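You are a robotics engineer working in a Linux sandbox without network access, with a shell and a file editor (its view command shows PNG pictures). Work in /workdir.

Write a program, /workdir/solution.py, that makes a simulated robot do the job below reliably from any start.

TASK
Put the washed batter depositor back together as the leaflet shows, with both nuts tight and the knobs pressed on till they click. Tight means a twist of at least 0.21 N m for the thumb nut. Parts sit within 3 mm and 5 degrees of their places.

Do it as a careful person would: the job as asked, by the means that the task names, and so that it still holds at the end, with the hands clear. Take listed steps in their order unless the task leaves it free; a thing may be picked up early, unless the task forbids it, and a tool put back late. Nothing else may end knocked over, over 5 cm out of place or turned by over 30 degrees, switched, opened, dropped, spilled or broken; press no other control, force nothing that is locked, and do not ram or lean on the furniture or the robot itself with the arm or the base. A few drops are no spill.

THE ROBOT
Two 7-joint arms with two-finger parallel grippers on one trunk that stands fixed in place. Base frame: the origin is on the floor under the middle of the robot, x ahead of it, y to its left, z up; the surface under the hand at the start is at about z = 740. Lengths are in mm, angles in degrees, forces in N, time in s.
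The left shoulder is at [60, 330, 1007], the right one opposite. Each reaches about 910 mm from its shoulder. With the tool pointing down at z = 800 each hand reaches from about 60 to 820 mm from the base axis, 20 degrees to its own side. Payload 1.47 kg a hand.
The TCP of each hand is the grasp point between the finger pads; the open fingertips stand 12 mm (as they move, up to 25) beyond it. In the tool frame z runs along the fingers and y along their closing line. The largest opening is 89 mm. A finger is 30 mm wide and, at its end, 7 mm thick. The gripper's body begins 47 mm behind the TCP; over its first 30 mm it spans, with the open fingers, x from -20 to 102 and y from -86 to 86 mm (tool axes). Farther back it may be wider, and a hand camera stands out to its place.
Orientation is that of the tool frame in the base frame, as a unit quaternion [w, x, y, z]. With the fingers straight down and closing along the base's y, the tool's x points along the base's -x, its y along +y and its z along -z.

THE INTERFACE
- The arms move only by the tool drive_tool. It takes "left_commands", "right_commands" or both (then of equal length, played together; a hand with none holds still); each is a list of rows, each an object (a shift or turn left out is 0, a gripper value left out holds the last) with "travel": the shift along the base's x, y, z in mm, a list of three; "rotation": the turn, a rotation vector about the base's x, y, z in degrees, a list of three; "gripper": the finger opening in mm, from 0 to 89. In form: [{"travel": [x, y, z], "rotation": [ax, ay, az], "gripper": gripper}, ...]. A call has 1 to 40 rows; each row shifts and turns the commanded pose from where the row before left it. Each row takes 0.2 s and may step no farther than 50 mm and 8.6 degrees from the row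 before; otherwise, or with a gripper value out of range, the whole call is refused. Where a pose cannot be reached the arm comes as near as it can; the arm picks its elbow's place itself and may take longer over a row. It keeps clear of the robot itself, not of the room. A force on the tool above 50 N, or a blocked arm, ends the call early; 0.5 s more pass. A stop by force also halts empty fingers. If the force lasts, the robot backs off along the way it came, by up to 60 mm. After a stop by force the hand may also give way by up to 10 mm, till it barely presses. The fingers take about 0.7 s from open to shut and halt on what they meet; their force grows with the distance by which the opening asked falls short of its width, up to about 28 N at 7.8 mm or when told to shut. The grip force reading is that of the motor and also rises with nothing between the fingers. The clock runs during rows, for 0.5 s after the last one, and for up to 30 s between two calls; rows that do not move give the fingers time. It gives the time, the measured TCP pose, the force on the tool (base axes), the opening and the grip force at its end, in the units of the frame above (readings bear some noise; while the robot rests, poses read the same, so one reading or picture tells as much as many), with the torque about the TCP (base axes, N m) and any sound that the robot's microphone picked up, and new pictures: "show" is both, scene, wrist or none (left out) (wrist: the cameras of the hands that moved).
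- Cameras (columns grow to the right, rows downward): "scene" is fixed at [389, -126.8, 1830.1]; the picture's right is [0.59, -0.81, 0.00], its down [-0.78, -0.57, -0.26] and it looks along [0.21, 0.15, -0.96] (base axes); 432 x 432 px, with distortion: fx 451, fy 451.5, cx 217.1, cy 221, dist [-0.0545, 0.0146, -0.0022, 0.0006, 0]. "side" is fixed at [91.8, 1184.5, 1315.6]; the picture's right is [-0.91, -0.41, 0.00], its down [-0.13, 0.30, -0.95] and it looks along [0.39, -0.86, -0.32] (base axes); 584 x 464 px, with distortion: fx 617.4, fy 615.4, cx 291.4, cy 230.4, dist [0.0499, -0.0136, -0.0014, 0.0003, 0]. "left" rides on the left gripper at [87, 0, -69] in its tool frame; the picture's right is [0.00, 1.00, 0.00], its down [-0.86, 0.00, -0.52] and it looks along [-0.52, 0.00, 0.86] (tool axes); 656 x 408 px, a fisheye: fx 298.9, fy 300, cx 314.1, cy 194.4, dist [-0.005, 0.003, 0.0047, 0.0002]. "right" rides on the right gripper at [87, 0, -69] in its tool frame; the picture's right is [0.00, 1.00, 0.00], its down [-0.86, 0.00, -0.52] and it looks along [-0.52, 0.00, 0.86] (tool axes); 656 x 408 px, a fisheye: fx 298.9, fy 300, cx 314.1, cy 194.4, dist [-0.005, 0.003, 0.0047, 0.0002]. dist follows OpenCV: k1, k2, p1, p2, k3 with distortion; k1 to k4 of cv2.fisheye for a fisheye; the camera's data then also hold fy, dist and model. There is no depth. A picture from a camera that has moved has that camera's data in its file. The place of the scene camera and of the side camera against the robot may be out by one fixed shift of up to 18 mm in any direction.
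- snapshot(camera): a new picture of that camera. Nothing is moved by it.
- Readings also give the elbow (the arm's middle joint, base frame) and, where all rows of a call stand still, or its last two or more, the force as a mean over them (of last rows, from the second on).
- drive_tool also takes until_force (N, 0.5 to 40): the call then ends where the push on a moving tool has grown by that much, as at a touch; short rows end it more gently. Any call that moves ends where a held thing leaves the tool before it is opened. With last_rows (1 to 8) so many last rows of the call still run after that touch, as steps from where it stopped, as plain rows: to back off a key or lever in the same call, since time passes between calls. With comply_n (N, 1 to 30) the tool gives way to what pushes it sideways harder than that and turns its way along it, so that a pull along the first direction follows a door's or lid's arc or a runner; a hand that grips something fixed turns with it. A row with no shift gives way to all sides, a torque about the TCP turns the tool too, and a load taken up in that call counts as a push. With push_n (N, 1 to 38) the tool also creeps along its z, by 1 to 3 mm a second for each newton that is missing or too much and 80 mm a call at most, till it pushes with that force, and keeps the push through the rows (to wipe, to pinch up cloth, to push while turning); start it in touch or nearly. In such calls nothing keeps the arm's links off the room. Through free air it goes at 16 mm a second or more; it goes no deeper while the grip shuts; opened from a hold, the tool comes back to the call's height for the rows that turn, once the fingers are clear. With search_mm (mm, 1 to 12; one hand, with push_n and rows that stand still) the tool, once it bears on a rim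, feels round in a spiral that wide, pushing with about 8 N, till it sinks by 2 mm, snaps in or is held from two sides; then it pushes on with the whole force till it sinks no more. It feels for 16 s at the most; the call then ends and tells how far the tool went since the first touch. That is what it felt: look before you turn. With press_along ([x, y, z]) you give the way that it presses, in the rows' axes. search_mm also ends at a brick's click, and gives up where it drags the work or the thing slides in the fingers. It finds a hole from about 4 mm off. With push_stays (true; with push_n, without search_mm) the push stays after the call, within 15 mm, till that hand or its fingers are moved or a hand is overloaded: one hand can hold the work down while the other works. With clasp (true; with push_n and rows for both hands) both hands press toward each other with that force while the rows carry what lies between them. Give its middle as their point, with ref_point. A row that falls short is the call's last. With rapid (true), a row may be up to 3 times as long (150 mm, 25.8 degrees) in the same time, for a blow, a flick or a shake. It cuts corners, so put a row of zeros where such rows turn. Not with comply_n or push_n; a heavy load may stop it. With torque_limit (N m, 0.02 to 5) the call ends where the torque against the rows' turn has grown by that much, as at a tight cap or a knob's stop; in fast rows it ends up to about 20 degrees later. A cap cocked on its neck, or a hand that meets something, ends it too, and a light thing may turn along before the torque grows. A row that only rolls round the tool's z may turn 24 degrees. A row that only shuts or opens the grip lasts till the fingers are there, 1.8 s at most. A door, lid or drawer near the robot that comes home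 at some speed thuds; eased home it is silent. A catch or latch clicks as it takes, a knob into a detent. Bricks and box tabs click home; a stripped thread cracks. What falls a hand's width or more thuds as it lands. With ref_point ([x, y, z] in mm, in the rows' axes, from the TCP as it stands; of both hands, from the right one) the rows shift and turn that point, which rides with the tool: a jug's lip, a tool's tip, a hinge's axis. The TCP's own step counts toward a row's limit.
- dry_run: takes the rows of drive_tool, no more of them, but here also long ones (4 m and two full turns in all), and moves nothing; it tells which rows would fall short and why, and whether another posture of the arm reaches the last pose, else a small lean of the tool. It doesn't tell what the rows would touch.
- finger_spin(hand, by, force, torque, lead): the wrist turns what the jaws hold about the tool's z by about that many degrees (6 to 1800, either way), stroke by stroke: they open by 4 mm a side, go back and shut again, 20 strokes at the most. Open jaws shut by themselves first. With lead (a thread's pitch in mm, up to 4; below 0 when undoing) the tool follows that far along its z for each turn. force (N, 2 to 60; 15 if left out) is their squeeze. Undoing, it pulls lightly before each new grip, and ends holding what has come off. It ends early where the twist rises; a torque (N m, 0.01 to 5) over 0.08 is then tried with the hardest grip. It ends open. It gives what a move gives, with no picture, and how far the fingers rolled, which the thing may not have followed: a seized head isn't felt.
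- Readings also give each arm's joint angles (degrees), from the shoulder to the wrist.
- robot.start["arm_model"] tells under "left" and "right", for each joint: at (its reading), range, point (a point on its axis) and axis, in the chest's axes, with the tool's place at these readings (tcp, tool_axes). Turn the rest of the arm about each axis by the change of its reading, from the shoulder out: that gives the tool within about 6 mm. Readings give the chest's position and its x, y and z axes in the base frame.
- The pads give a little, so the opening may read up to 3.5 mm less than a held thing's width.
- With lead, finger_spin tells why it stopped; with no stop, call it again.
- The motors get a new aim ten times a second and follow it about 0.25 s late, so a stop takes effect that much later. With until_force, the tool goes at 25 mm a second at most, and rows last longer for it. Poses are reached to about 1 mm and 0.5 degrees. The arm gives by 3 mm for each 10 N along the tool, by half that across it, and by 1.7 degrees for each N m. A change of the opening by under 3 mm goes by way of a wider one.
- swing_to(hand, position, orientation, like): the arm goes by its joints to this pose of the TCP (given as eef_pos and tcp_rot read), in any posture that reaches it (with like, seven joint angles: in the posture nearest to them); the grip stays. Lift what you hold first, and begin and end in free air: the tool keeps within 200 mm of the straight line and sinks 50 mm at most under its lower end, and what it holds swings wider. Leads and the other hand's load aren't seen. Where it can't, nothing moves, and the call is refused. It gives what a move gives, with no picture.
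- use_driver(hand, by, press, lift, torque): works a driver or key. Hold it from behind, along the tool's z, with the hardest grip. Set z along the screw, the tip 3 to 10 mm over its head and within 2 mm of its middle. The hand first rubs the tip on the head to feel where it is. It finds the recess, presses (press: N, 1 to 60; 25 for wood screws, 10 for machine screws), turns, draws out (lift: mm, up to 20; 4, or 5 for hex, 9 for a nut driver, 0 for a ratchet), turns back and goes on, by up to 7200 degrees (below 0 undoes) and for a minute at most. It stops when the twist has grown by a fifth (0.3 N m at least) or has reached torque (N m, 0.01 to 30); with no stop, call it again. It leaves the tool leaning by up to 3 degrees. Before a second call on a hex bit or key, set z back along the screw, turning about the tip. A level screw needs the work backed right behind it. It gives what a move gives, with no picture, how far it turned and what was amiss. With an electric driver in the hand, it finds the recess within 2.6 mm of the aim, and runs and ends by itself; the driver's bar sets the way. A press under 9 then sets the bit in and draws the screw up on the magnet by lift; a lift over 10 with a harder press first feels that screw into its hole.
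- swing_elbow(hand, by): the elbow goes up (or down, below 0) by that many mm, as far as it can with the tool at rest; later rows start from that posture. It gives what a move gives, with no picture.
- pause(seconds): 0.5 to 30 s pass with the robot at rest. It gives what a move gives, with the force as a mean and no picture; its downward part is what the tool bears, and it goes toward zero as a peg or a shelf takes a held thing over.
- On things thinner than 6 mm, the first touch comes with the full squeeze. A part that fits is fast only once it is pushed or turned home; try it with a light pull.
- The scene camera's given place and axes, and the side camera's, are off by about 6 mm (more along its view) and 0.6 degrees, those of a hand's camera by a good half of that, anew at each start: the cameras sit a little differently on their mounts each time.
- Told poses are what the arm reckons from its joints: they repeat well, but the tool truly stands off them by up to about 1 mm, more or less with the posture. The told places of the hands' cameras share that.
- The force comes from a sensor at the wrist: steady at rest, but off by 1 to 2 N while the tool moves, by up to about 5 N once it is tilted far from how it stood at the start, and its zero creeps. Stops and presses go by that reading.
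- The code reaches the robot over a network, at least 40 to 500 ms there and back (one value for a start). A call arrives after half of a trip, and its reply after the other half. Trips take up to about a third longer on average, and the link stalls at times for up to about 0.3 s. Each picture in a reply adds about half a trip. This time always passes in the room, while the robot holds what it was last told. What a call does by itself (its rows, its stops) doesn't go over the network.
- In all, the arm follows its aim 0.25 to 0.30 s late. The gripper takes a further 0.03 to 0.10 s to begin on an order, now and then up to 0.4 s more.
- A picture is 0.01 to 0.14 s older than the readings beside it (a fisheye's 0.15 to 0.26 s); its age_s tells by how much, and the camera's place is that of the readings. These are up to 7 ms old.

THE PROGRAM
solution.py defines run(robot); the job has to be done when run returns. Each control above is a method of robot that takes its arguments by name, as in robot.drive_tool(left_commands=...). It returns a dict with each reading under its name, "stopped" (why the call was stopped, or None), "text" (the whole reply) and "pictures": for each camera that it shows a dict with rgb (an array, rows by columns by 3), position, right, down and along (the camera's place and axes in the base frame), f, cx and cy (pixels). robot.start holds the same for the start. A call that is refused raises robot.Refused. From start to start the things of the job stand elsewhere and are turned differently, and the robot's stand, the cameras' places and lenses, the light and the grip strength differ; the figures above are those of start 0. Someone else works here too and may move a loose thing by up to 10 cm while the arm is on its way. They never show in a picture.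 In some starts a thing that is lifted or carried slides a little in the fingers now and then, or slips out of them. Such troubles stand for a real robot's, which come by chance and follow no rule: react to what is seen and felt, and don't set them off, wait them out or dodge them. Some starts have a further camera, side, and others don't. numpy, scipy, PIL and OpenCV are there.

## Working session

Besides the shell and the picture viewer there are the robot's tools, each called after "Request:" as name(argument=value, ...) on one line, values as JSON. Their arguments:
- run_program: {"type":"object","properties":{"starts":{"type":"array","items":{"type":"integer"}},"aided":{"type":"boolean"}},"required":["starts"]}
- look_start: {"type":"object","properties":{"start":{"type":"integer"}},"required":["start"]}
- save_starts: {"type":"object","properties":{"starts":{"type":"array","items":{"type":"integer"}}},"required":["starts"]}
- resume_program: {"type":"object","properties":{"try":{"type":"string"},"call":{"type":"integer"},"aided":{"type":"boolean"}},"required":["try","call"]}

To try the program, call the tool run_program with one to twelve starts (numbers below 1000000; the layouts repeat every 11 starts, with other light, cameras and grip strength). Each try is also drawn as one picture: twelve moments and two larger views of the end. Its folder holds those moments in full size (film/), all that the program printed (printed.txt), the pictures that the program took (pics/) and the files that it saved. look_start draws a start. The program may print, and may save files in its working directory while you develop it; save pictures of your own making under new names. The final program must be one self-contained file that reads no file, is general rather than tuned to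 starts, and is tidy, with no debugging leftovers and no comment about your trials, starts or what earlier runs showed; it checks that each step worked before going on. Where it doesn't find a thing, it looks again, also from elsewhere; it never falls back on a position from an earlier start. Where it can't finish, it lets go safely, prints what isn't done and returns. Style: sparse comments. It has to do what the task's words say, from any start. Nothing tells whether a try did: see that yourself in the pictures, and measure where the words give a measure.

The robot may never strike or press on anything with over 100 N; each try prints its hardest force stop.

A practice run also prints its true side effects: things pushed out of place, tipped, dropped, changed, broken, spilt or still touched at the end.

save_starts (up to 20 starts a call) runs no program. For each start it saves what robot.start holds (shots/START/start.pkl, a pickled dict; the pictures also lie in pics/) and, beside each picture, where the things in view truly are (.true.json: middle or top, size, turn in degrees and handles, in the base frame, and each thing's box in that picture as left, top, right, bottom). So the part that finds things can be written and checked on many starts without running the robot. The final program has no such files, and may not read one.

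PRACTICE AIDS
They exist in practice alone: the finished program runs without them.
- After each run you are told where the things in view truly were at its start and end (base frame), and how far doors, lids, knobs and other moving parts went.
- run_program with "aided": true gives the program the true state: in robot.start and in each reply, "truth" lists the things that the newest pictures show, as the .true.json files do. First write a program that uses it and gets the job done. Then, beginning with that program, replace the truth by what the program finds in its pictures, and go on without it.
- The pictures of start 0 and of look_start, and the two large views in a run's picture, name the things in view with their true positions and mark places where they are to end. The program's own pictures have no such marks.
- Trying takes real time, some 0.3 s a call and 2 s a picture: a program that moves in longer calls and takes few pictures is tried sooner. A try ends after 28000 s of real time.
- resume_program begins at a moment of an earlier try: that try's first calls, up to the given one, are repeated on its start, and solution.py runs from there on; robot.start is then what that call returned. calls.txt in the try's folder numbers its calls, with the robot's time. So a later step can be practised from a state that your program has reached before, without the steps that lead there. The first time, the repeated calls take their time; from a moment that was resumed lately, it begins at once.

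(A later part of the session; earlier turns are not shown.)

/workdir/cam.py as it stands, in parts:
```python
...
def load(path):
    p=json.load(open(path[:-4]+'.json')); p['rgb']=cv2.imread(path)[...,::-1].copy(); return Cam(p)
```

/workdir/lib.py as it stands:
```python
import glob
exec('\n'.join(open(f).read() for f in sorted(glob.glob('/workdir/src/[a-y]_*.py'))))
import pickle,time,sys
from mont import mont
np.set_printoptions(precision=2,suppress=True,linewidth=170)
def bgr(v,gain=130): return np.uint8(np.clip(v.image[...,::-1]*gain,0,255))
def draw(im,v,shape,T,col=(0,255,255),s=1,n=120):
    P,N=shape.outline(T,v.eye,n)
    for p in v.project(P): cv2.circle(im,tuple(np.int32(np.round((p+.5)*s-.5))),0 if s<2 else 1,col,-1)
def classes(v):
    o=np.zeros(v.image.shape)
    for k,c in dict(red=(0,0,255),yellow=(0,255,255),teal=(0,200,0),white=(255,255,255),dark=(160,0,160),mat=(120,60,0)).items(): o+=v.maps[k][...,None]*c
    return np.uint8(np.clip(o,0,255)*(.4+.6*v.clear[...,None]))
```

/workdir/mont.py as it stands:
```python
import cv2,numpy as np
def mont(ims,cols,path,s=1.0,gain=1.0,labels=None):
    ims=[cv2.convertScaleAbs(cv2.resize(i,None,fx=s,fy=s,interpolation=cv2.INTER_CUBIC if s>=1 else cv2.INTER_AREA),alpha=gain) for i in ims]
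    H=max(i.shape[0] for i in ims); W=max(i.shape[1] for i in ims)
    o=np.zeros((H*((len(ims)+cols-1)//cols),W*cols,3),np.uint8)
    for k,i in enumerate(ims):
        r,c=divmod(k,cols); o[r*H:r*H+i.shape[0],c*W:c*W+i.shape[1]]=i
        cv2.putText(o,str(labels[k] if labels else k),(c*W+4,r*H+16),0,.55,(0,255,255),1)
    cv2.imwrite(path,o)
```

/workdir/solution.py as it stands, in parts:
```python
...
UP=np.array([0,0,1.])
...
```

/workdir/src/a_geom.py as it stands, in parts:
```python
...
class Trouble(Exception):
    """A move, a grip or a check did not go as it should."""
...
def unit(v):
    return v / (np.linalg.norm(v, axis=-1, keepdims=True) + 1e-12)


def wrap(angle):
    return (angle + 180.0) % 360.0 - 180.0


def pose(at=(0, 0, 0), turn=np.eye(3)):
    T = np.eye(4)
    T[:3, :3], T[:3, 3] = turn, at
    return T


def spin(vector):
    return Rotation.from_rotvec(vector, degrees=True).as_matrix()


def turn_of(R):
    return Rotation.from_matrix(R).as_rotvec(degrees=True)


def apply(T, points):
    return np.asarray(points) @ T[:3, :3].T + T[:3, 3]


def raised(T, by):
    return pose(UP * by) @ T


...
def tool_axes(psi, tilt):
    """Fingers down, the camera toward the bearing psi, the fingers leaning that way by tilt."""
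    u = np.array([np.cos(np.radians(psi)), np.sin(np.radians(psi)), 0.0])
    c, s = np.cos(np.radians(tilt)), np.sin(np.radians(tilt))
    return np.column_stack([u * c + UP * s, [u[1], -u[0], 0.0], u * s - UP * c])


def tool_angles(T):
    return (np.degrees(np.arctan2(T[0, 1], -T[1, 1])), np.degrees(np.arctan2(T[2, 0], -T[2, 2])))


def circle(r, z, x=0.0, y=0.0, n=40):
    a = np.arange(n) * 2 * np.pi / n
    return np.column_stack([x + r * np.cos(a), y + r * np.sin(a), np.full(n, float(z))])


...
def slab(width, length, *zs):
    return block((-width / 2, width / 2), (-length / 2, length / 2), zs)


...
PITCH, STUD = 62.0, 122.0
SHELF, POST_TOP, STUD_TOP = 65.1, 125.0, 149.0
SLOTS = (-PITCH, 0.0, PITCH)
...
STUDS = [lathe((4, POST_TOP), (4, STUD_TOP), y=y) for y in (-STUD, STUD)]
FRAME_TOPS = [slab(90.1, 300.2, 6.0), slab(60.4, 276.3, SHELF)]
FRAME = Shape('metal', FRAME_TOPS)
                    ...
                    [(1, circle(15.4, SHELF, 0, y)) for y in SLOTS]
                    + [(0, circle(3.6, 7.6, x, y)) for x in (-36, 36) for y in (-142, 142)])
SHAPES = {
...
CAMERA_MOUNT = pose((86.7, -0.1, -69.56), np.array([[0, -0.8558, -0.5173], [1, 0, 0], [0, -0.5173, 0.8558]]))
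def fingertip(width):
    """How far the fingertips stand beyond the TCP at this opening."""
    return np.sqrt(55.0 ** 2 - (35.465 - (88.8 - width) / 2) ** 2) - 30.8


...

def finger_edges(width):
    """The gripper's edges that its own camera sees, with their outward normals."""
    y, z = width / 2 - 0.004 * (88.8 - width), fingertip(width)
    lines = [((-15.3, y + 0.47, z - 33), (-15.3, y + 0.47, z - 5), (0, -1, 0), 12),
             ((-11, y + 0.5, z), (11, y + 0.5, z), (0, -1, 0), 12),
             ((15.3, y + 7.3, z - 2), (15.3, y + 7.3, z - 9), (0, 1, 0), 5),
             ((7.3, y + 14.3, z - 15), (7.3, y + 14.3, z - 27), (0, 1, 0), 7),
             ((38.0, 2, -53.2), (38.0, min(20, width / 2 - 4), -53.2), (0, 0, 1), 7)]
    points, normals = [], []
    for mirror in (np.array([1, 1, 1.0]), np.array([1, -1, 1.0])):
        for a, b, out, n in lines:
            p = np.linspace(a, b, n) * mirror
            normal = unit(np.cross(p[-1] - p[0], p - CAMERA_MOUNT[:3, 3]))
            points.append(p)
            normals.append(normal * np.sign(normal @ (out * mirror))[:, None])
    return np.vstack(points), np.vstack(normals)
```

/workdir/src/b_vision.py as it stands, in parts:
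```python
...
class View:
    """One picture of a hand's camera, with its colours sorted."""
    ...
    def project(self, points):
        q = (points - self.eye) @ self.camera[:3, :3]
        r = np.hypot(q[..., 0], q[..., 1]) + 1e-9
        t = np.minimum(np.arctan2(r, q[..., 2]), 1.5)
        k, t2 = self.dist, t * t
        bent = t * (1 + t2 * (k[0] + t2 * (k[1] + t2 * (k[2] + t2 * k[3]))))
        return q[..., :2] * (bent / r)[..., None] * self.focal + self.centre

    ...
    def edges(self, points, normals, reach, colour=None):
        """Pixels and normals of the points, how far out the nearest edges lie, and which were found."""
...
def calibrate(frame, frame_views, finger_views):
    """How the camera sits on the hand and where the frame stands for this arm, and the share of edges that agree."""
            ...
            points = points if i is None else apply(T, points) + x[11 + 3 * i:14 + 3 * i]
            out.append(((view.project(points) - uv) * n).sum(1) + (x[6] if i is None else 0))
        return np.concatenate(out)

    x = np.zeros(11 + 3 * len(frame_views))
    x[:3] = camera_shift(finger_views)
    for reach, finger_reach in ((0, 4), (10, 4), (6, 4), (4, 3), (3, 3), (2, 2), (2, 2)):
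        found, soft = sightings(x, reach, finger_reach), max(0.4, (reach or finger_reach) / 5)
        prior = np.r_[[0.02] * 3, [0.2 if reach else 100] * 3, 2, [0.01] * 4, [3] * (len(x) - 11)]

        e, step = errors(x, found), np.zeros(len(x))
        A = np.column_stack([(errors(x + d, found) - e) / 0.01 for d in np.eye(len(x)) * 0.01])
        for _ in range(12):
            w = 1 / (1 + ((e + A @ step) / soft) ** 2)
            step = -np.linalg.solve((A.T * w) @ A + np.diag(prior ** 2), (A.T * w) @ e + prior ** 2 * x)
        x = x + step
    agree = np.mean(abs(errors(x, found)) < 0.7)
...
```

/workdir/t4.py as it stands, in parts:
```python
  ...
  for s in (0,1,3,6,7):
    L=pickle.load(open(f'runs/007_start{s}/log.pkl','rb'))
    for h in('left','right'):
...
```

```bash
cd /workdir && cat > src/c_arm.py <<'E'


# ---------------------------------------------------------------- moving

class Arm:
    """One arm: its kinematics, its moves and its camera."""

    def __init__(self, job, side):
        self.job, self.robot, self.side = job, job.robot, side
        self.sign = 1 if side == 'left' else -1
        model, chest = job.robot.start['arm_model'][side], np.array(job.robot.start['chest position'])
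        self.zero, self.limits = np.array(model['at']), np.array(model['range'])
        self.pivots, self.axes = np.array(model['point']) + chest, unit(np.array(model['axis']))
        self.home = pose(np.array(model['tcp']) + chest, np.array(model['tool_axes']).T)
        self.shoulder = self.pivots[0]
        self.rest = pose((470, self.sign * 330, 1090), tool_axes(0, 0))
        self.fix, self.frame, self.opening = np.eye(4), None, 89.0

    def reading(self, name):
        return np.array(self.job.last[f'{self.side}_{name}'], float)

    @property
    def tool(self):
        return pose(self.reading('eef_pos'), Rotation.from_quat(np.roll(self.reading('tcp_rot'), -1)).as_matrix())

    @property
    def width(self):
        return float(self.reading('width'))

    def forward(self, joints):
        T, pivots, axes = np.eye(4), [], []
        for pivot, axis, R in zip(self.pivots, self.axes, spin(self.axes * (joints - self.zero)[:, None])):
            pivots.append(apply(T, pivot))
            axes.append(T[:3, :3] @ axis)
            T = T @ pose(pivot - R @ pivot, R)
        return T @ self.home, np.array(pivots), np.array(axes)

    def solve(self, joints, goal, swivel=0.0):
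        """The joints nearest to these for a pose, the elbow swung by swivel, and the joints' places."""
        for i in range(5):
            T, pivots, axes = self.forward(joints)
            miss = np.r_[(goal - T)[:3, 3] / 1000, np.radians(turn_of(goal[:3, :3] @ T[:3, :3].T))]
            if i and np.linalg.norm(miss) < 5e-4:
                return joints, pivots
            J = np.vstack([np.cross(axes, (T[:3, 3] - pivots) / 1000).T, axes.T])
            joints = joints + np.degrees(J.T @ np.linalg.solve(J @ J.T + 1e-5 * np.eye(6), miss))
            if swivel and not i:
                null = np.linalg.svd(J)[2][-1]
                moved = self.swivel(self.forward(joints + null)[1]) - self.swivel(self.forward(joints)[1])
                joints = joints + null * np.clip(swivel / moved, -12, 12)
        return None, None

    def swivel(self, pivots):
        """How far the elbow is swung from its highest place toward the robot's middle."""
        line, elbow = unit(pivots[5] - pivots[0]), pivots[3] - pivots[0]
        up = unit(UP - line[2] * line)
        return -self.sign * np.degrees(np.arctan2(elbow @ np.cross(up, line), elbow @ up))

    def reaches(self, tools):
        """For an array of tool poses: the wrist's distance, its bearing and the places of wrist and elbow."""
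        z = tools[..., :3, 2]
        flange = tools[..., :3, 3] - 247 * z - self.shoulder
        wrist = flange - 76 * unit(flange - (flange * z).sum(-1, keepdims=True) * z)
        far, line = np.linalg.norm(wrist, axis=-1), unit(wrist)
        along = np.clip((far ** 2 + 298 ** 2 - 351 ** 2) / (2 * far), -298, 298)[..., None]
        elbow = line * along + unit(UP - line[..., 2:] * line) * np.sqrt(298 ** 2 - along ** 2)
        return far, np.degrees(np.arctan2(flange[..., 1], flange[..., 0])), wrist + self.shoulder, elbow + self.shoulder

    def sweep(self, keys, step=40.0):
        """Tool poses, one for each row, from the first key through the others."""
        poses, roll = [], self.sign * self.reading('joint angles')[6]
        for a, b in zip(keys, keys[1:]):
            ends = []
            for T, guess in ((a, roll), (b, 0.0)):
                psi, tilt = tool_angles(T)
                near = self.reaches(T)[1] + guess
                ends.append(np.r_[T[:3, 3], near + wrap(psi - near), tilt, turn_of(tool_axes(psi, tilt).T @ T[:3, :3])])
            change, roll = ends[1] - ends[0], ends[1][3] - self.reaches(b)[1]
            size = max(np.linalg.norm(change[:3]) / step, (np.hypot(*change[3:5]) + np.linalg.norm(change[5:])) / 8)
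            pace = np.minimum(1, np.minimum(np.arange(int(size) + 2), np.arange(int(size) + 2)[::-1]) + 0.5)
            for u in np.cumsum(pace) / pace.sum():
                x = ends[0] + change * u
                poses.append(pose(x[:3], tool_axes(x[3], x[4]) @ spin(x[5:])))
            poses.append(poses[-1])
        return poses

    def drive(self, rows, **options):
        self.job.last = self.robot.drive_tool(**{self.side + '_commands': rows}, **options)
        return self.job.last['stopped']

    def run(self, poses, **options):
        """Plays poses as rows from where the tool stands. Tells why it stopped early, if it did."""
        chain = [self.tool] + list(poses)
        rows = [dict(travel=(b - a)[:3, 3].tolist(), rotation=turn_of(b[:3, :3] @ a[:3, :3].T).tolist())
                for a, b in zip(chain, chain[1:])]
        for i in range(0, len(rows), 40):
            if self.drive(rows[i:i + 40], **options):
                return self.job.last['stopped']

    def shift(self, by, step=25.0, **options):
        n = int(np.ceil(np.linalg.norm(by) / step + 1e-6))
        for i in range(0, n, 40):
            if self.drive([dict(travel=(np.array(by) / n).tolist())] * min(40, n - i), **options):
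                return self.job.last['stopped']

    def settle(self, goal, within=0.3):
        """Nudges the tool till it reads as the goal."""
        for _ in range(5):
            T = self.tool
            shift, turn = (goal - T)[:3, 3], turn_of(goal[:3, :3] @ T[:3, :3].T)
            if np.linalg.norm(shift * [1, 1, 0.6]) < within and np.linalg.norm(turn) < 0.7 * within:
                return
            if np.linalg.norm(shift) > 15 or np.linalg.norm(turn) > 5:
                raise Trouble('the arm fell short')
            if self.drive([dict(travel=shift.tolist(), rotation=turn.tolist()), {}]):
                raise Trouble('the hand met something')

    def grip(self, opening):
        self.opening = float(np.clip(opening, 0, 89))
        self.drive([dict(gripper=self.opening)])

    def look(self):
        self.drive([{}, {}], show='wrist')
        return View(self.job.last['pictures'][self.side], self.width, self.fix)

    def swing(self, aim=10.0):
        """Swings the elbow to just inside its highest place, with the tool at rest."""
        joints = self.reading('joint angles')
        goal, pivots, _ = self.forward(joints)
        for _ in range(15):
            after, places = self.solve(joints, goal, aim - self.swivel(pivots))
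            if after is None or (abs(after - self.limits.mean(1)) > np.ptp(self.limits, axis=1) / 2 - 6).any():
                break
            joints, pivots = after, places
        try:
            self.job.last = self.robot.swing_to(hand=self.side, position=self.reading('eef_pos').tolist(),
                                                orientation=self.reading('tcp_rot').tolist(), like=joints.tolist())
        except self.robot.Refused:
            self.job.last = self.robot.swing_elbow(hand=self.side, by=100)
E
cat > dev.py <<'E'


# ---- dev harness
import pickle as _pk, sys as _sys, traceback as _tb, time as _tm
class _Rec:
    def __init__(s, robot):
        s.r, s.start, s.Refused, s.n, s.f = robot, robot.start, robot.Refused, 0, open('rec.pkl', 'wb')
        s.keep('start', {}, robot.start)
    def keep(s, name, kw, r):
        if isinstance(r, dict):
            r = dict(r); r['pictures'] = {c: dict(p, rgb=cv2.imencode('.png', p['rgb'], [cv2.IMWRITE_PNG_COMPRESSION, 1])[1]) for c, p in (r.get('pictures') or {}).items()}
        _pk.dump((name, kw, r), s.f); s.f.flush()
    def __getattr__(s, name):
        def call(**kw):
            s.n += 1
            try: r = getattr(s.r, name)(**kw)
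            except s.Refused as e:
                s.keep(name, kw, str(e)); log('REFUSED', name, e); raise
            s.keep(name, kw, r)
            h = kw.get('hand') or ('left' if 'left_commands' in kw else 'right')
            if h + '_eef_pos' in r:
                rows = kw.get(h + '_commands') or []
                extra = [l for l in r['text'].split('\n') if l and not l.startswith(('left', 'right', 'chest', 'clock'))]
                o = {k: v for k, v in kw.items() if not k.endswith('commands') and k not in ('hand', 'position', 'orientation', 'like')}
                log('   ', name[:5], h[0], len(rows), o or '', r[h + '_eef_pos'], 'F', r[h + '_wrist_force'], 'w', r[h + '_width'], r[h + '_grasp_force'], 'E', int(r[h + '_elbow'][1]), r['stopped'] or '', extra or '')
            return r
        return call
_LOG = [None, None]
def log(*a):
    if _LOG[0] is None: _LOG[0] = open('log.txt', 'w')
    with np.printoptions(precision=2, suppress=True, linewidth=200):
        print(_LOG[1].n if _LOG[1] else 0, *[round(float(x), 2) if isinstance(x, (float, np.floating)) else x for x in a], file=_LOG[0]); _LOG[0].flush()
def recorded(robot):
    _LOG[1] = _Rec(robot); return _LOG[1]
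E
cat > e2.py <<'E'
class J: pass
def run(robot):
    robot=recorded(robot); j=J(); j.robot=robot; j.last=robot.start
    try: log('read', len(open('/workdir/cam.py').read()))
    except Exception as e: log('no read',e)
    yc=[t for t in robot.start['truth'] if t['name']=='clamp plate'][0]['centre'][1]+263
    A={h:Arm(j,h) for h in('left','right')}
    def sw(a): return a.swivel(a.forward(a.reading('joint angles'))[1])
    def go(a,T,fixup=True):
        poses=a.sweep([a.tool,T])
        while poses:
            if fixup and not -5<sw(a)<30:
                s0=sw(a); p0=a.tool; a.swing(); log('swing',s0,sw(a),(a.tool-p0)[:3,3],a.reading('joint angles'),j.last['clock'])
            q=a.reading('joint angles'); n=0
            for P in poses:
                q,piv=a.solve(q,P)
                if q is None: log('unreachable'); n=len(poses); break
                if n and a.side=='right' and a.swivel(piv)<-5: break
                n+=1
            a.run(poses[:n]); poses=poses[n:]
    for a in A.values():
        go(a,a.rest)
    for h,s in (('right',1),('left',-1)):
        a=A[h]; y=np.clip(yc,-400,30) if s>0 else np.clip(yc,-30,400); vs=[]
        for p,psi,t in (([530,y-s*60,1000],s*150,0),([560,y-s*40,980],s*100,10),([630,y-s*40,980],s*45,30),([650,y,960],0,31),([620,y-s*20,950],-s*80,0)):
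            go(a,pose(p,tool_axes(psi,t))); vs.append(a.look())
        go(a,pose([600,yc-s*300,940],tool_axes(0,28))); fv=[a.look()]
        for g in(60,30): a.grip(g); fv.append(a.look())
        a.fix,a.frame,ag=calibrate(pose((678,yc,740)),vs,fv); log('cal',a.fix[:3,3],a.frame[:3,3],ag)
        a.grip(0)
        P=apply(a.frame,[0,-s*93,SHELF]); T=pose(P+UP*(fingertip(0)+5),tool_axes(0,20 if abs(P[1]-a.shoulder[1])>330 else 0))
        T=pose(apply(a.frame,[0,-s*31,SHELF])+UP*(fingertip(0)+5),tool_axes(0,0))
        if a.reaches(T)[0]<640:
            go(a,raised(T,120)); go(a,T); a.settle(T); z0=a.tool[2,3]
            a.shift([0,0,-10],.6,until_force=4); j.last=robot.pause(seconds=.6); f=a.reading('wrist_force')
            log('TOUCH',h,a.tool[2,3]-fingertip(a.width)-P[2],f)
            for k in range(3):
                a.shift([0,0,.7]); j.last=robot.pause(seconds=.6); log('  up',a.tool[2,3]-fingertip(a.width)-P[2],a.reading('wrist_force'))
            a.shift([0,0,120])
        a.grip(89)
        if s<0:
            for p,psi,t in (([700,yc+400,1000],0,31),([520,yc+400,1000],0,31)): go(a,pose(p,tool_axes(psi,t))); a.look()
        else:
            for p,psi,t in (([720,yc-330,1000],0,31),): go(a,pose(p,tool_axes(psi,t))); a.look()
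        go(a,a.rest)
E
cat src/[a-c]_*.py dev.py e2.py > solution.py
```

```text
(no output)
```

Request:
run_program(starts=[12,14,20,16], aided=true)

```text
start 12: the program ran to its end; ended at 118 s after 67 calls; force stops 0; side effects: none; picture: runs/008_start12/film.png
truly, at the start (base frame, mm): nozzle middle [736.0, 509.0, 762.0], turned -55.0 degrees; seal ring middle [422.0, 70.0, 743.0], turned -41.0 degrees; barrel middle [808.0, 253.0, 772.0], turned -72.0 degrees; piston middle [514.0, 345.0, 792.0], turned -22.0 degrees; nozzle middle [557.0, 172.0, 762.0], turned -91.0 degrees; seal ring middle [614.0, 169.0, 743.0], turned 118.0 degrees; barrel middle [595.0, 559.0, 772.0], turned 148.0 degrees; piston middle [601.0, 452.0, 792.0], turned 102.0 degrees; nozzle middle [572.0, 243.0, 762.0], turned 39.0 degrees; seal ring middle [576.0, 288.0, 743.0], turned -164.0 degrees; barrel middle [449.0, 294.0, 772.0], turned 9.0 degrees; piston middle [445.0, 500.0, 792.0], turned -28.0 degrees; clamp plate middle [678.0, -142.0, 760.0], turned 0.0 degrees; push bar middle [660.0, -212.0, 760.0], turned 6.0 degrees; knob middle [593.0, 104.0, 750.0], turned -117.0 degrees; knob middle [542.0, -7.0, 750.0], turned -172.0 degrees
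truly, at the end (base frame, mm): nozzle middle [736.0, 509.0, 762.0], turned -55.0 degrees; seal ring middle [422.0, 70.0, 743.0], turned -41.0 degrees; barrel middle [808.0, 253.0, 772.0], turned -72.0 degrees; piston middle [514.0, 345.0, 792.0], turned -22.0 degrees; nozzle middle [557.0, 172.0, 762.0], turned -91.0 degrees; seal ring middle [614.0, 169.0, 743.0], turned 118.0 degrees; barrel middle [595.0, 559.0, 772.0], turned 148.0 degrees; piston middle [601.0, 452.0, 792.0], turned 102.0 degrees; nozzle middle [572.0, 243.0, 762.0], turned 39.0 degrees; seal ring middle [576.0, 288.0, 743.0], turned -164.0 degrees; barrel middle [449.0, 294.0, 772.0], turned 9.0 degrees; piston middle [445.0, 500.0, 792.0], turned -28.0 degrees; clamp plate middle [678.0, -142.0, 760.0], turned 0.0 degrees; push bar middle [660.0, -212.0, 760.0], turned 6.0 degrees; knob middle [593.0, 104.0, 750.0], turned -117.0 degrees; knob middle [542.0, -7.0, 750.0], turned -172.0 degrees

start 14: the program ran to its end; ended at 116 s after 63 calls; force stops 0; side effects: none; picture: runs/008_start14/film.png
truly, at the start (base frame, mm): nozzle middle [578.0, -95.0, 768.0], turned 97.0 degrees; seal ring middle [513.0, -103.0, 743.0], turned 115.0 degrees; barrel middle [683.0, 338.0, 772.0], turned 109.0 degrees; piston middle [417.0, -39.0, 792.0], turned -129.0 degrees; nozzle middle [795.0, 53.0, 762.0], turned -32.0 degrees; seal ring middle [508.0, -405.0, 743.0], turned 140.0 degrees; barrel middle [620.0, 202.0, 772.0], turned 176.0 degrees; piston middle [402.0, 183.0, 792.0], turned 89.0 degrees; nozzle middle [747.0, 218.0, 762.0], turned 160.0 degrees; seal ring middle [593.0, -101.0, 743.0], turned 180.0 degrees; barrel middle [475.0, 115.0, 772.0],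 turned 138.0 degrees; piston middle [860.0, 248.0, 792.0], turned 113.0 degrees; clamp plate middle [678.0, -392.0, 760.0], turned 0.0 degrees; push bar middle [654.0, -462.0, 760.0], turned 7.0 degrees; knob middle [568.0, 13.0, 750.0], turned -173.0 degrees; knob middle [588.0, -316.0, 750.0], turned -19.0 degrees
truly, at the end (base frame, mm): nozzle middle [578.0, -95.0, 768.0], turned 97.0 degrees; seal ring middle [513.0, -103.0, 743.0], turned 115.0 degrees; barrel middle [683.0, 338.0, 772.0], turned 109.0 degrees; piston middle [417.0, -39.0, 792.0], turned -129.0 degrees; nozzle middle [795.0, 53.0, 762.0], turned -32.0 degrees; seal ring middle [508.0, -405.0, 743.0], turned 140.0 degrees; barrel middle [620.0, 202.0, 772.0], turned 176.0 degrees; piston middle [402.0, 183.0, 792.0], turned 89.0 degrees; nozzle middle [747.0, 218.0, 762.0], turned 160.0 degrees; seal ring middle [593.0, -101.0, 743.0], turned 180.0 degrees; barrel middle [475.0, 115.0, 772.0], turned 138.0 degrees; piston middle [860.0, 248.0, 792.0], turned 113.0 degrees; clamp plate middle [678.0, -392.0, 760.0], turned 0.0 degrees; push bar middle [654.0, -462.0, 760.0], turned 7.0 degrees; knob middle [568.0, 13.0, 750.0], turned -173.0 degrees; knob middle [588.0, -316.0, 750.0], turned -19.0 degrees

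start 20: the program ran to its end; ended at 135 s after 75 calls; force stops 0; side effects: none; picture: runs/008_start20/film.png
truly, at the start (base frame, mm): nozzle middle [525.0, 83.0, 760.0], turned 42.0 degrees; seal ring middle [522.0, 366.0, 743.0], turned -40.0 degrees; barrel middle [479.0, 277.0, 772.0], turned -76.0 degrees; piston middle [761.0, 457.0, 792.0], turned 49.0 degrees; nozzle middle [536.0, 199.0, 762.0], turned 71.0 degrees; seal ring middle [784.0, 42.0, 743.0], turned 45.0 degrees; barrel middle [609.0, 536.0, 772.0], turned 141.0 degrees; piston middle [783.0, 343.0, 792.0], turned -40.0 degrees; nozzle middle [597.0, 417.0, 762.0], turned 118.0 degrees; seal ring middle [513.0, 108.0, 743.0], turned 29.0 degrees; barrel middle [685.0, 410.0, 772.0], turned -40.0 degrees; piston middle [730.0, 513.0, 792.0], turned -165.0 degrees; clamp plate middle [678.0, -192.0, 760.0], turned 0.0 degrees; push bar middle [678.0, -267.0, 760.0], turned -4.0 degrees; knob middle [588.0, 102.0, 750.0], turned 58.0 degrees; knob middle [594.0, 40.0, 750.0], turned -57.0 degrees
truly, at the end (base frame, mm): nozzle middle [525.0, 83.0, 760.0], turned 42.0 degrees; seal ring middle [522.0, 366.0, 743.0], turned -40.0 degrees; barrel middle [479.0, 277.0, 772.0], turned -76.0 degrees; piston middle [761.0, 457.0, 792.0], turned 49.0 degrees; nozzle middle [536.0, 199.0, 762.0], turned 71.0 degrees; seal ring middle [784.0, 42.0, 743.0], turned 45.0 degrees; barrel middle [609.0, 536.0, 772.0], turned 141.0 degrees; piston middle [783.0, 343.0, 792.0], turned -40.0 degrees; nozzle middle [597.0, 417.0, 762.0], turned 118.0 degrees; seal ring middle [513.0, 108.0, 743.0], turned 29.0 degrees; barrel middle [685.0, 410.0, 772.0], turned -40.0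 degrees; piston middle [730.0, 513.0, 792.0], turned -165.0 degrees; clamp plate middle [678.0, -192.0, 760.0], turned 0.0 degrees; push bar middle [678.0, -267.0, 760.0], turned -4.0 degrees; knob middle [588.0, 102.0, 750.0], turned 58.0 degrees; knob middle [594.0, 40.0, 750.0], turned -57.0 degrees

start 16: the program ran to its end; ended at 137 s after 76 calls; force stops 0; side effects: none; picture: runs/008_start16/film.png
truly, at the start (base frame, mm): nozzle middle [615.0, 232.0, 762.0], turned 73.0 degrees; seal ring middle [788.0, 28.0, 743.0], turned -160.0 degrees; barrel middle [536.0, 135.0, 772.0], turned 66.0 degrees; piston middle [446.0, 245.0, 792.0], turned 101.0 degrees; nozzle middle [761.0, 104.0, 762.0], turned -167.0 degrees; seal ring middle [777.0, 265.0, 743.0], turned 145.0 degrees; barrel middle [537.0, 254.0, 772.0], turned 84.0 degrees; piston middle [652.0, 478.0, 792.0], turned -56.0 degrees; nozzle middle [754.0, 251.0, 762.0], turned 139.0 degrees; seal ring middle [568.0, 421.0, 743.0], turned -85.0 degrees; barrel middle [664.0, 616.0, 772.0], turned 91.0 degrees; piston middle [822.0, 410.0, 792.0], turned -31.0 degrees; clamp plate middle [678.0, -142.0, 760.0], turned 0.0 degrees; push bar middle [658.0, -207.0, 760.0], turned 1.0 degrees; knob middle [449.0, 149.0, 750.0], turned 175.0 degrees; knob middle [598.0, -64.0, 750.0], turned -50.0 degrees
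truly, at the end (base frame, mm): nozzle middle [615.0, 232.0, 762.0], turned 73.0 degrees; seal ring middle [788.0, 28.0, 743.0], turned -160.0 degrees; barrel middle [536.0, 135.0, 772.0], turned 66.0 degrees; piston middle [446.0, 245.0, 792.0], turned 101.0 degrees; nozzle middle [761.0, 104.0, 762.0], turned -167.0 degrees; seal ring middle [777.0, 265.0, 743.0], turned 145.0 degrees; barrel middle [537.0, 254.0, 772.0], turned 84.0 degrees; piston middle [652.0, 478.0, 792.0], turned -56.0 degrees; nozzle middle [754.0, 251.0, 762.0], turned 139.0 degrees; seal ring middle [568.0, 421.0, 743.0], turned -85.0 degrees; barrel middle [664.0, 616.0, 772.0], turned 91.0 degrees; piston middle [822.0, 410.0, 792.0], turned -31.0 degrees; clamp plate middle [678.0, -142.0, 760.0], turned 0.0 degrees; push bar middle [658.0, -207.0, 760.0], turned 1.0 degrees; knob middle [449.0, 149.0, 750.0], turned 175.0 degrees; knob middle [598.0, -64.0, 750.0], turned -50.0 degrees
```

```bash
cd /workdir && for s in 12 14 20 16; do echo == $s; grep -E "read|swing |cal|TOUCH|  up|unreach|REFUSED" runs/008_start$s/log.txt | grep -v "swing [lr]" | cut -c1-150; done; grep -B1 -A2 TOUCH runs/008_start12/log.txt | cut -c1-300; awk '{for(i=1;i<=NF;i++) if($i=="E" && $3=="r") printf "%s ", $(i+1)}' runs/008_start12/log.txt
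```

```text
== 12
0 read 1841
1 swing -46.04 -2.26 [ 0.  -0.4 -0.9] [  16.5  -28.7   -3.   126.6   -1.4   82.1 -166.1] 2.0
19 cal [ 1.14 -1.91 -2.69] [678.43 119.58 741.19] 0.88
27 swing -9.08 9.05 [ 0.  -0.1  0.1] [-37.9 -11.5  36.9 110.4   7.2  73.2  -2.7] 54.3
44 cal [-3.08 -0.1  -5.12] [677.15 118.59 742.08] 0.94
54 TOUCH left 1.06 [-0.2 -0.3  0.3]
56   up 1.06 [-0.2 -0.5  0.2]
58   up 2.06 [ 0.4 -0.9 -0.2]
60   up 3.46 [ 0.1 -0.3 -0.1]
== 14
0 read 1841
2 swing -21.89 8.82 [-0.5  0.1 -0.4] [  12.7  -26.6   10.9  111.9    5.1   94.2 -156.8] 7.5
19 cal [-1.28  3.21  5.03] [ 677.98 -130.33  742.49] 0.89
28 TOUCH right 0.04 [ 0.  -0.1  0.2]
30   up 0.04 [0.  0.1 0.2]
32   up 1.04 [-0.1  0.  -0.1]
34   up 1.84 [-0.2  0.  -0.2]
55 cal [ 7.6   1.81 -2.13] [ 677.37 -129.19  740.83] 0.91
62 swing -9.88 9.57 [-0.4  0.1 -0.4] [-13.7 -22.3  22.  144.4   7.6  26.2   3. ] 114.2
== 20
0 read 1841
1 swing -20.63 9.68 [-0.1  0.2  0.2] [  11.5  -26.3   12.2  111.7    5.2   94.2 -157.3] 1.9
3 swing -8.27 9.59 [ 0.1 -0.1  0.3] [  10.5  -19.4   19.4  112.1    6.4   86.3 -151.7] 9.4
7 swing -6.18 8.46 [-0.3  0.1  0. ] [ 68.1  10.6 -43.8  99.1   7.5  73.1 -99.3] 22.1
16 swing 45.02 9.7 [ 0.3 -0.1  1. ] [ 51.5  28.3 -20.1  92.2 -13.3  35.9  44.6] 37.8
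24 cal [ 0.04 -3.07  3.82] [677.93  70.34 741.16] 0.93
32 swing -8.42 9.65 [-0.3  0.   0. ] [-34.2 -14.   30.4 110.7   7.3  79.4  -5.4] 63.1
38 swing -7.92 8.69 [-0.2  0.1  0.5] [ 48.1  15.  -32.   99.   19.2  68.2 -90.2] 76.0
45 swing 39.32 9.72 [0.  0.3 0. ] [ 37.6  29.1 -19.1  81.9   9.3  70.6  97.3] 89.5
51 cal [ 1.97 -1.14 -7.25] [678.01  70.   739.13] 0.92
61 TOUCH left 2.71 [-0.9 -0.3  0.4]
63   up 3.31 [-0.6 -0.4  0.2]
65   up 4.31 [-0.2 -0.4  0.2]
67   up 4.31 [-0.5 -0.5  0.2]
74 swing -7.11 9.95 [-0.1  0.5 -0.3] [-49.  -18.4  28.2 138.6  36.7  32.8 -46.9] 133.2
== 16
0 read 1841
1 swing -28.07 8.78 [ 0.  -0.5 -0.4] [  -1.6  -21.2   17.2  120.8    6.3   79.7 -166.8] 2.4
3 swing -8.21 10.15 [ 0.1 -0.3  0. ] [   9.   -19.2   20.2  109.3    6.7   88.7 -152.1] 9.9
8 swing -7.88 8.73 [ 0.  -0.2 -0.3] [  66.9   11.1  -43.    98.5    8.2   73.5 -100.2] 23.2
17 swing 43.65 9.8 [ 0.4 -0.1  0.5] [ 51.5  28.7 -20.   91.6 -14.1  36.7  45.7] 38.8
25 cal [ 1.99  0.89 -3.38] [677.25 120.54 742.09] 0.88
33 swing -7.86 9.99 [ 0.4  0.  -0.7] [-35.2 -13.9  31.9 110.5   7.   79.8  -5.3] 64.5
39 swing -7.21 9.01 [ 0.3 -0.2  0. ] [ 50.4  12.8 -39.5 102.5  19.5  68.7 -95.9] 77.5
46 swing 40.09 10.29 [ 0.2 -0.2  0.4] [ 36.6  26.  -22.5  87.2   9.9  69.   92.2] 90.8
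52 cal [0.39 0.15 2.53] [678.41 120.54 742.12] 0.86
62 TOUCH left -0.09 [ 0.  -0.2  0.3]
64   up -0.09 [0.1 0.  0.1]
66   up 0.91 [ 0.2 -0.1  0.2]
68   up 1.61 [ 0.1 -0.2  0.2]
75 swing -6.16 9.46 [0.  0.  0.1] [-61.7 -14.7  34.3 133.8  38.3  35.7 -53.3] 134.8
54     pause r 0 {'seconds': 0.6} [470.2, -329.8, 1090.1] F [0.3, -0.3, 0.0] w 88.8 0.1 E -283  
54 TOUCH left 1.06 [-0.2 -0.3  0.3]
55     drive l 1  [677.3, 149.7, 831.7] F [-0.3, -0.6, 0.1] w 0.0 22.7 E 252  
56     pause r 0 {'seconds': 0.6} [470.2, -329.8, 1090.2] F [0.3, -0.3, -0.2] w 88.8 0.0 E -283  
-339 -266 -266 -256 -256 -261 -261 -180 -180 -169 -169 -293 -293 -293 -293 -293 -293 -293 -293 -258 -258 -334 -345 -364 -294 -283 -283 -283 -283 -283 
```

```bash
cd /workdir && for s in 12 14 20 16; do grep -B4 TOUCH runs/008_start$s/log.txt | cut -c1-420; done
```

```text
51     drive l 2  [677.2, 149.6, 836.0] F [-0.1, -0.3, -0.3] w 0.0 22.7 E 253  
52     drive l 2  [676.9, 149.7, 835.0] F [0.2, -0.2, -0.1] w 0.0 22.9 E 252  
53     drive l 17 {'until_force': 4} [677.1, 149.7, 831.7] F [-0.3, -0.4, 0.8] w 0.0 22.6 E 252 stopped in row 11 (left hand): the force on the tool changed by as much as was asked; the commanded pose now lies on the row's line, as far along as the tool got ["stopped in row 11 (left hand): the force on the tool changed by as much as was asked; the commanded pose now lies on the row's line, as far along as the tool go
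54     pause r 0 {'seconds': 0.6} [470.2, -329.8, 1090.1] F [0.3, -0.3, 0.0] w 88.8 0.1 E -283  
54 TOUCH left 1.06 [-0.2 -0.3  0.3]
25     drive r 2  [678.0, -161.7, 835.0] F [-0.1, 0.0, -0.1] w 0.0 22.4 E -269  
26     drive r 2  [678.0, -161.5, 836.3] F [-0.2, 0.1, -0.2] w 0.0 22.1 E -269  
27     drive r 17 {'until_force': 4} [678.2, -161.3, 831.1] F [-0.1, 0.0, 0.5] w 0.0 22.9 E -270 stopped in row 14 (right hand): the force on the tool changed by as much as was asked; the commanded pose now lies on the row's line, as far along as the tool got ["stopped in row 14 (right hand): the force on the tool changed by as much as was asked; the commanded pose now lies on the row's line, as far along as the tool
28     pause r 0 {'seconds': 0.6} [678.2, -161.3, 831.1] F [0.0, -0.1, 0.2] w 0.0 22.6 E -270  
28 TOUCH right 0.04 [ 0.  -0.1  0.2]
58     drive l 2  [677.7, 100.5, 833.5] F [-0.4, -0.2, 0.0] w 0.0 22.3 E 219  
59     drive l 2  [678.6, 101.1, 832.3] F [-0.3, 0.0, -0.1] w 0.0 21.8 E 221  
60     drive l 17 {'until_force': 4} [678.2, 101.2, 830.4] F [-0.8, -0.2, 0.7] w 0.0 22.0 E 220 stopped in row 7 (left hand): the force on the tool changed by as much as was asked; the commanded pose now lies on the row's line, as far along as the tool got ["stopped in row 7 (left hand): the force on the tool changed by as much as was asked; the commanded pose now lies on the row's line, as far along as the tool got"
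61     pause r 0 {'seconds': 0.6} [470.1, -330.1, 1090.0] F [0.0, 0.1, -0.1] w 88.9 0.0 E -290  
61 TOUCH left 2.71 [-0.9 -0.3  0.4]
59     drive l 2  [678.3, 151.8, 836.0] F [0.2, -0.3, 0.0] w 0.0 18.7 E 234  
60     drive l 2  [678.3, 151.9, 836.2] F [0.1, -0.4, 0.0] w 0.0 18.3 E 236  
61     drive l 17 {'until_force': 4} [678.5, 151.9, 830.6] F [0.0, -0.3, 0.8] w 0.0 18.3 E 235 stopped in row 14 (left hand): the force on the tool changed by as much as was asked; the commanded pose now lies on the row's line, as far along as the tool got ["stopped in row 14 (left hand): the force on the tool changed by as much as was asked; the commanded pose now lies on the row's line, as far along as the tool got
62     pause r 0 {'seconds': 0.6} [469.3, -329.6, 1090.5] F [0.0, 0.1, -0.2] w 88.8 0.1 E -289  
62 TOUCH left -0.09 [ 0.  -0.2  0.3]
```

```bash
cd /workdir && cat >> lib.py <<'E'
def records(run):
    f=open(f'/workdir/runs/{run}/rec.pkl','rb'); out=[]
    while True:
        try: n,kw,r=pickle.load(f)
        except EOFError: return out
        out.append((n,kw,r))
def decoded(r):
    if not isinstance(r,dict): return r
    r=dict(r); r['pictures']={c:dict(p,rgb=cv2.imdecode(p['rgb'],1)) for c,p in r['pictures'].items()}; return r
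def views(run,side=None,fix={}):
    out=[]
    for i,(n,kw,r) in enumerate(records(run)):
        if isinstance(r,dict):
            for c in r['pictures']:
                if c in('left','right') and side in(None,c):
                    v=View(decoded(r)['pictures'][c],r[c+'_width'],fix.get(c,np.eye(4))); v.side=c; v.call=i; v.r=r; out.append(v)
    return out
E
cat > t5.py <<'E'
from lib import *
ims=[]
for run,yc in(('008_start20',70),('008_start16',120)):
    vs=views(run,'left')[1:]
    fix,F,ag=calibrate(pose((678,yc,740)),vs[:5],vs[5:8]); print(fix[:3,3],turn_of(fix[:3,:3]),F[:3,3])
    for v in (vs[5],vs[7]):
        im=cv2.resize(bgr(v,200)[220:,120:510],None,fx=2.5,fy=2.5,interpolation=cv2.INTER_CUBIC)
        for p in v.project(apply(v.tool,finger_edges(v.width)[0])): cv2.circle(im,tuple(np.int32((p-[120,220]+.5)*2.5)),1,(0,255,255),-1)
        ims.append(im)
mont(ims,2,'v/a.png')
E
python3 t5.py
```

```text
[ 1.97 -1.14 -7.25] [0.22 0.1  0.1 ] [678.01  70.   739.13]
[0.39 0.15 2.53] [-0.15  0.4   0.01] [678.42 120.54 742.12]
```

View /workdir/v/a.png

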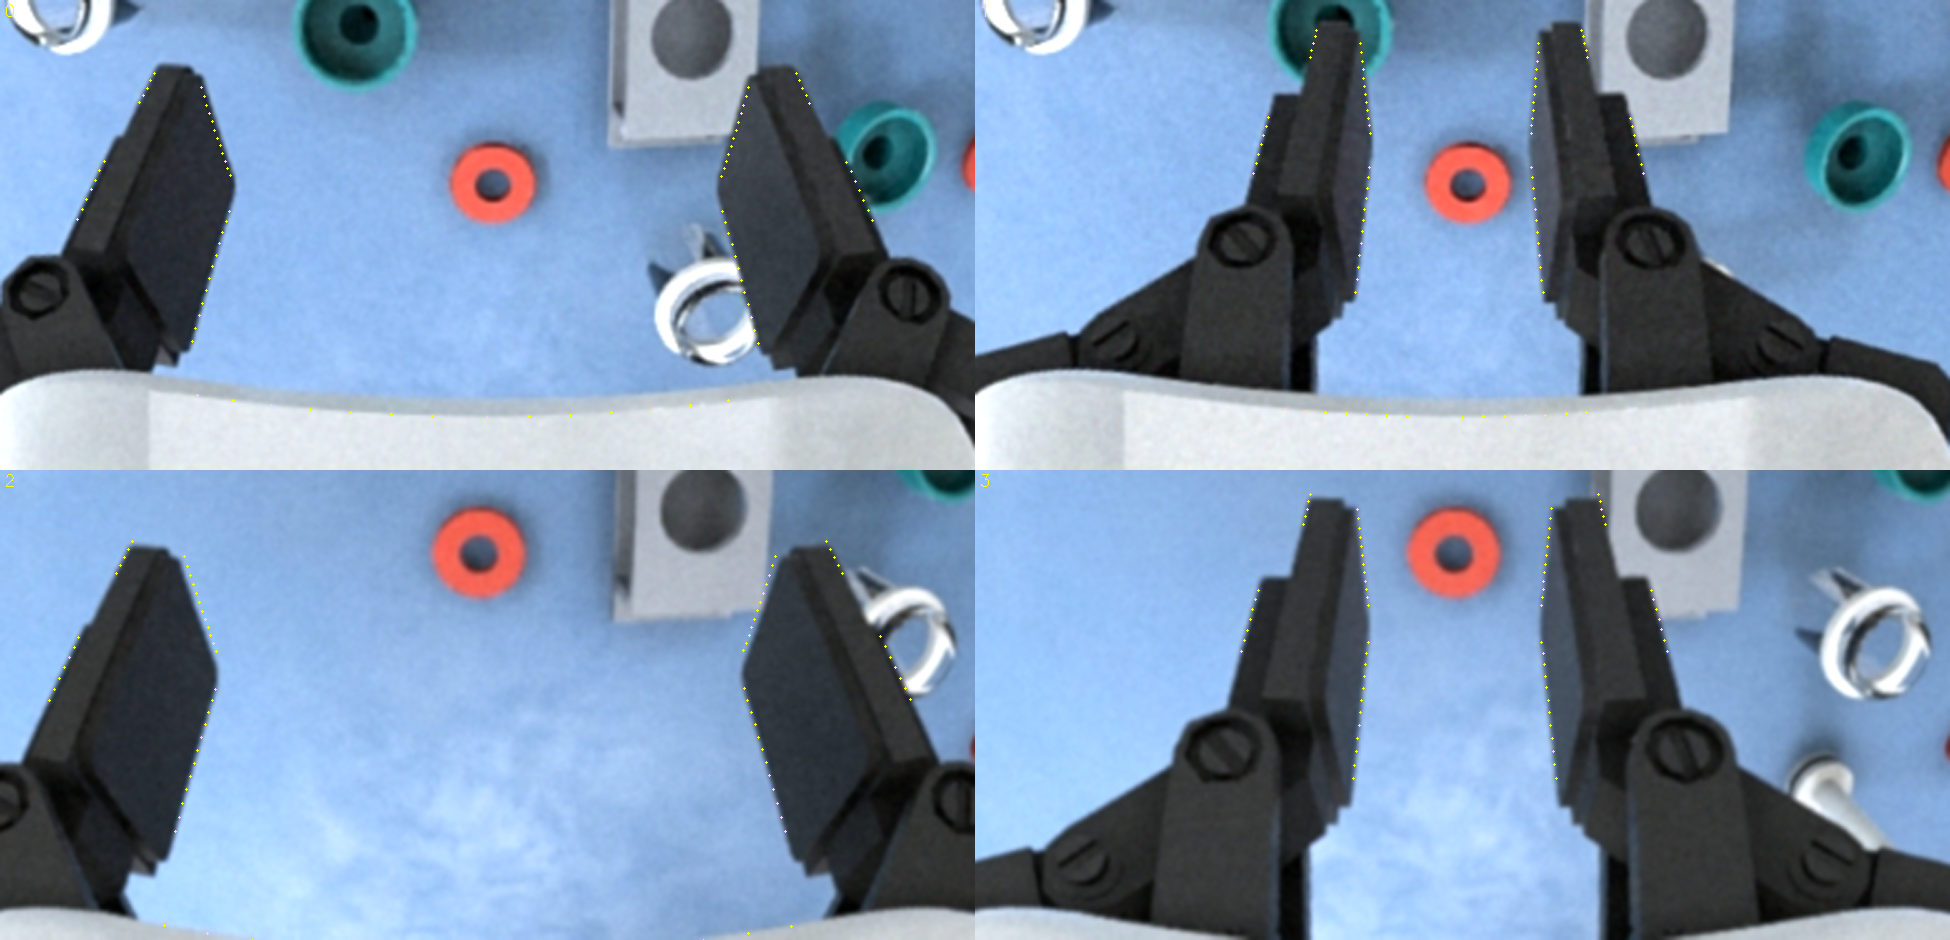

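```bash
cd /workdir && python3 - <<'E'
s=open('src/a_geom.py').read()
s=s.replace("SHELF, POST_TOP, STUD_TOP = 65.1, 125.0, 149.0","SHELF, POST_TOP, STUD_TOP = 66.0, 125.0, 149.0")
s=s.replace("slab(90.1, 300.2, 6.0)","slab(90.1, 300.2, 6.9)").replace("circle(3.6, 7.6, x, y)","circle(3.6, 8.5, x, y)").replace("- 30.8\n","- 30.0\n")
a=s.index("def finger_edges"); 
s=s[:a]+'''FINGER_LINES = [((-15.3, 0.5, -33), (-15.3, 0.5, -5), (0, -1, 0), 12),
                ((-11, 0.5, 0), (11, 0.5, 0), (0, -1, 0), 12),
                ((15.3, 3, 0), (15.3, 6, 0), (0, 0, 1), 4),
                ((15.3, 7.3, -2), (15.3, 7.3, -9), (0, 1, 0), 5),
                ((7.3, 14.3, -15), (7.3, 14.3, -27), (0, 1, 0), 7)]


def finger_edges(width):
    """The fingers' edges that the hand's own camera sees, with their outward normals."""
    tip = np.array([0, width / 2 - 0.004 * (88.8 - width), fingertip(width)])
    points, normals = [], []
    for mirror in (np.array([1, 1, 1.0]), np.array([1, -1, 1.0])):
        for a, b, out, n in FINGER_LINES:
            p = (np.linspace(a, b, n) + tip) * mirror
            normal = unit(np.cross(p[-1] - p[0], p - CAMERA_MOUNT[:3, 3]))
            points.append(p)
            normals.append(normal * np.sign(normal @ (out * mirror))[:, None])
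    return np.vstack(points), np.vstack(normals)
'''
open('src/a_geom.py','w').write(s)
s=open('src/b_vision.py').read()
s=s.replace("2, [0.01] * 4, [3]","2, 0.01, 0.01, 5, 0.01, [3]")
open('src/b_vision.py','w').write(s)
E
cat > t6.py <<'E'
from lib import *
import lib
sets=[]
for s,yc in((1,121),(3,-129),(7,71),(0,21),(6,-29)):
    L=pickle.load(open(f'runs/007_start{s}/log.pkl','rb'))
    for h in('right','left'):
        vs=[View(p,r[c+'_width']) for c,p,r,t in L if c==h]; sets.append((yc,vs[:7],vs[7:]))
for s,yc in((12,121),(14,-129),(20,71),(16,121)):
    for h in('right','left'):
        vs=views(f'008_start{s}',h)[1:]; sets.append((yc,vs[:5],vs[5:8]))
for it in range(5):
    R=[[] for l in FINGER_LINES]; out=[]
    for yc,a,b in sets:
        fix,F,ag=calibrate(pose((678,yc,740)),a,b); out.append(np.r_[fix[:3,3],F[:3,3]-[678,yc,740],ag])
        for v in b:
            P,N=finger_edges(v.width); uv,n,off,ok=v.edges(apply(v.tool,P),N@v.tool[:3,:3].T,4)
            k=np.tile(np.concatenate([np.full(l[3],i) for i,l in enumerate(FINGER_LINES)]),2); sg=np.sign(P[:,1]); N=N*np.c_[sg*0+1,sg,sg*0+1]
            mm=off*np.linalg.norm(P-CAMERA_MOUNT[:3,3],axis=1)/299
            for i in range(len(R)): R[i].append(np.c_[N,mm][ok&(k==i)])
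    for i,r in enumerate(R):
        r=np.vstack(r); x=np.zeros(3)
        for _ in range(10):
            w=1/(1+((r[:,3]-r[:,:3]@x)/.3)**2); x=np.linalg.solve((r[:,:3].T*w)@r[:,:3]+np.eye(3)*2,(r[:,:3].T*w)@r[:,3])
        a,b,o,n=FINGER_LINES[i]; FINGER_LINES[i]=(np.array(a)+x,np.array(b)+x,o,n)
        if it in(0,4): print(i,x,FINGER_LINES[i][:2],np.median(abs(r[:,3]-r[:,:3]@x)).round(2))
print(np.array(out)); print(np.mean(out,0))
E
python3 t6.py
```

```text
0 [ 0.08 -0.11  0.  ] (array([-15.22,   0.39, -33.  ]), array([-15.22,   0.39,  -5.  ])) 0.05
1 [ 0.   -0.11 -0.26] (array([-11.  ,   0.39,  -0.26]), array([11.  ,  0.39, -0.26])) 0.08
2 [-0.56  0.   -0.61] (array([14.74,  3.  , -0.61]), array([14.74,  6.  , -0.61])) 0.14
3 [0.15 0.01 0.  ] (array([15.45,  7.31, -2.  ]), array([15.45,  7.31, -9.  ])) 0.06
4 [ 0.17 -0.02  0.  ] (array([  7.47,  14.28, -15.  ]), array([  7.47,  14.28, -27.  ])) 0.06
0 [-0.  0.  0.] (array([-15.18,   0.38, -33.  ]), array([-15.18,   0.38,  -5.  ])) 0.03
1 [ 0.    0.   -0.05] (array([-11.  ,   0.38,  -0.6 ]), array([11.  ,  0.38, -0.6 ])) 0.05
2 [ 0.05  0.   -0.11] (array([14.91,  3.  , -1.09]), array([14.91,  6.  , -1.09])) 0.06
3 [-0. -0.  0.] (array([15.45,  7.31, -2.  ]), array([15.45,  7.31, -9.  ])) 0.05
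4 [-0.  0.  0.] (array([  7.49,  14.28, -15.  ]), array([  7.49,  14.28, -27.  ])) 0.04
[[ 0.    0.8   0.99 -0.33  0.3   0.02  0.89]
 [ 2.96  0.36  0.86 -0.29  0.01 -0.24  0.93]
 [-0.39  1.16 -1.98 -1.42 -0.08 -0.03  0.9 ]
 [-1.87  0.39 -2.05 -0.71 -0.53 -0.35  0.92]
 [-0.82 -0.93  6.92 -0.4  -0.88  0.02  0.91]
 [ 0.92 -3.79  8.28 -0.06  0.96 -0.3   0.94]
 [ 1.73 -2.07 -1.54 -0.63 -0.67 -0.03  0.9 ]
 [ 3.43 -0.92 -4.42 -0.03 -0.53 -0.16  0.93]
 [ 1.55  1.55 -5.67  0.1  -0.42  0.16  0.91]
 [ 2.08  1.44 -0.47  0.53 -1.14 -0.17  0.91]
 [ 1.13 -1.84 -2.72  0.47 -1.35  0.08  0.88]
 [-3.03 -0.82 -4.25 -0.68 -2.46  0.1   0.94]
 [-1.29  2.81  5.58  0.2  -1.22  0.32  0.92]
 [ 7.56  1.09 -1.49 -0.54 -0.1  -0.26  0.92]
 [ 0.01 -3.36  4.12 -0.04 -0.64 -0.03  0.93]
 [ 1.89 -0.53 -8.29 -0.2  -0.87 -0.25  0.95]
 [ 1.9   0.1  -2.5  -0.66 -0.36  0.05  0.9 ]
 [ 0.51 -1.3   4.29  0.6  -0.49 -0.2   0.9 ]]
[ 1.01 -0.32 -0.24 -0.23 -0.58 -0.07  0.92]
```

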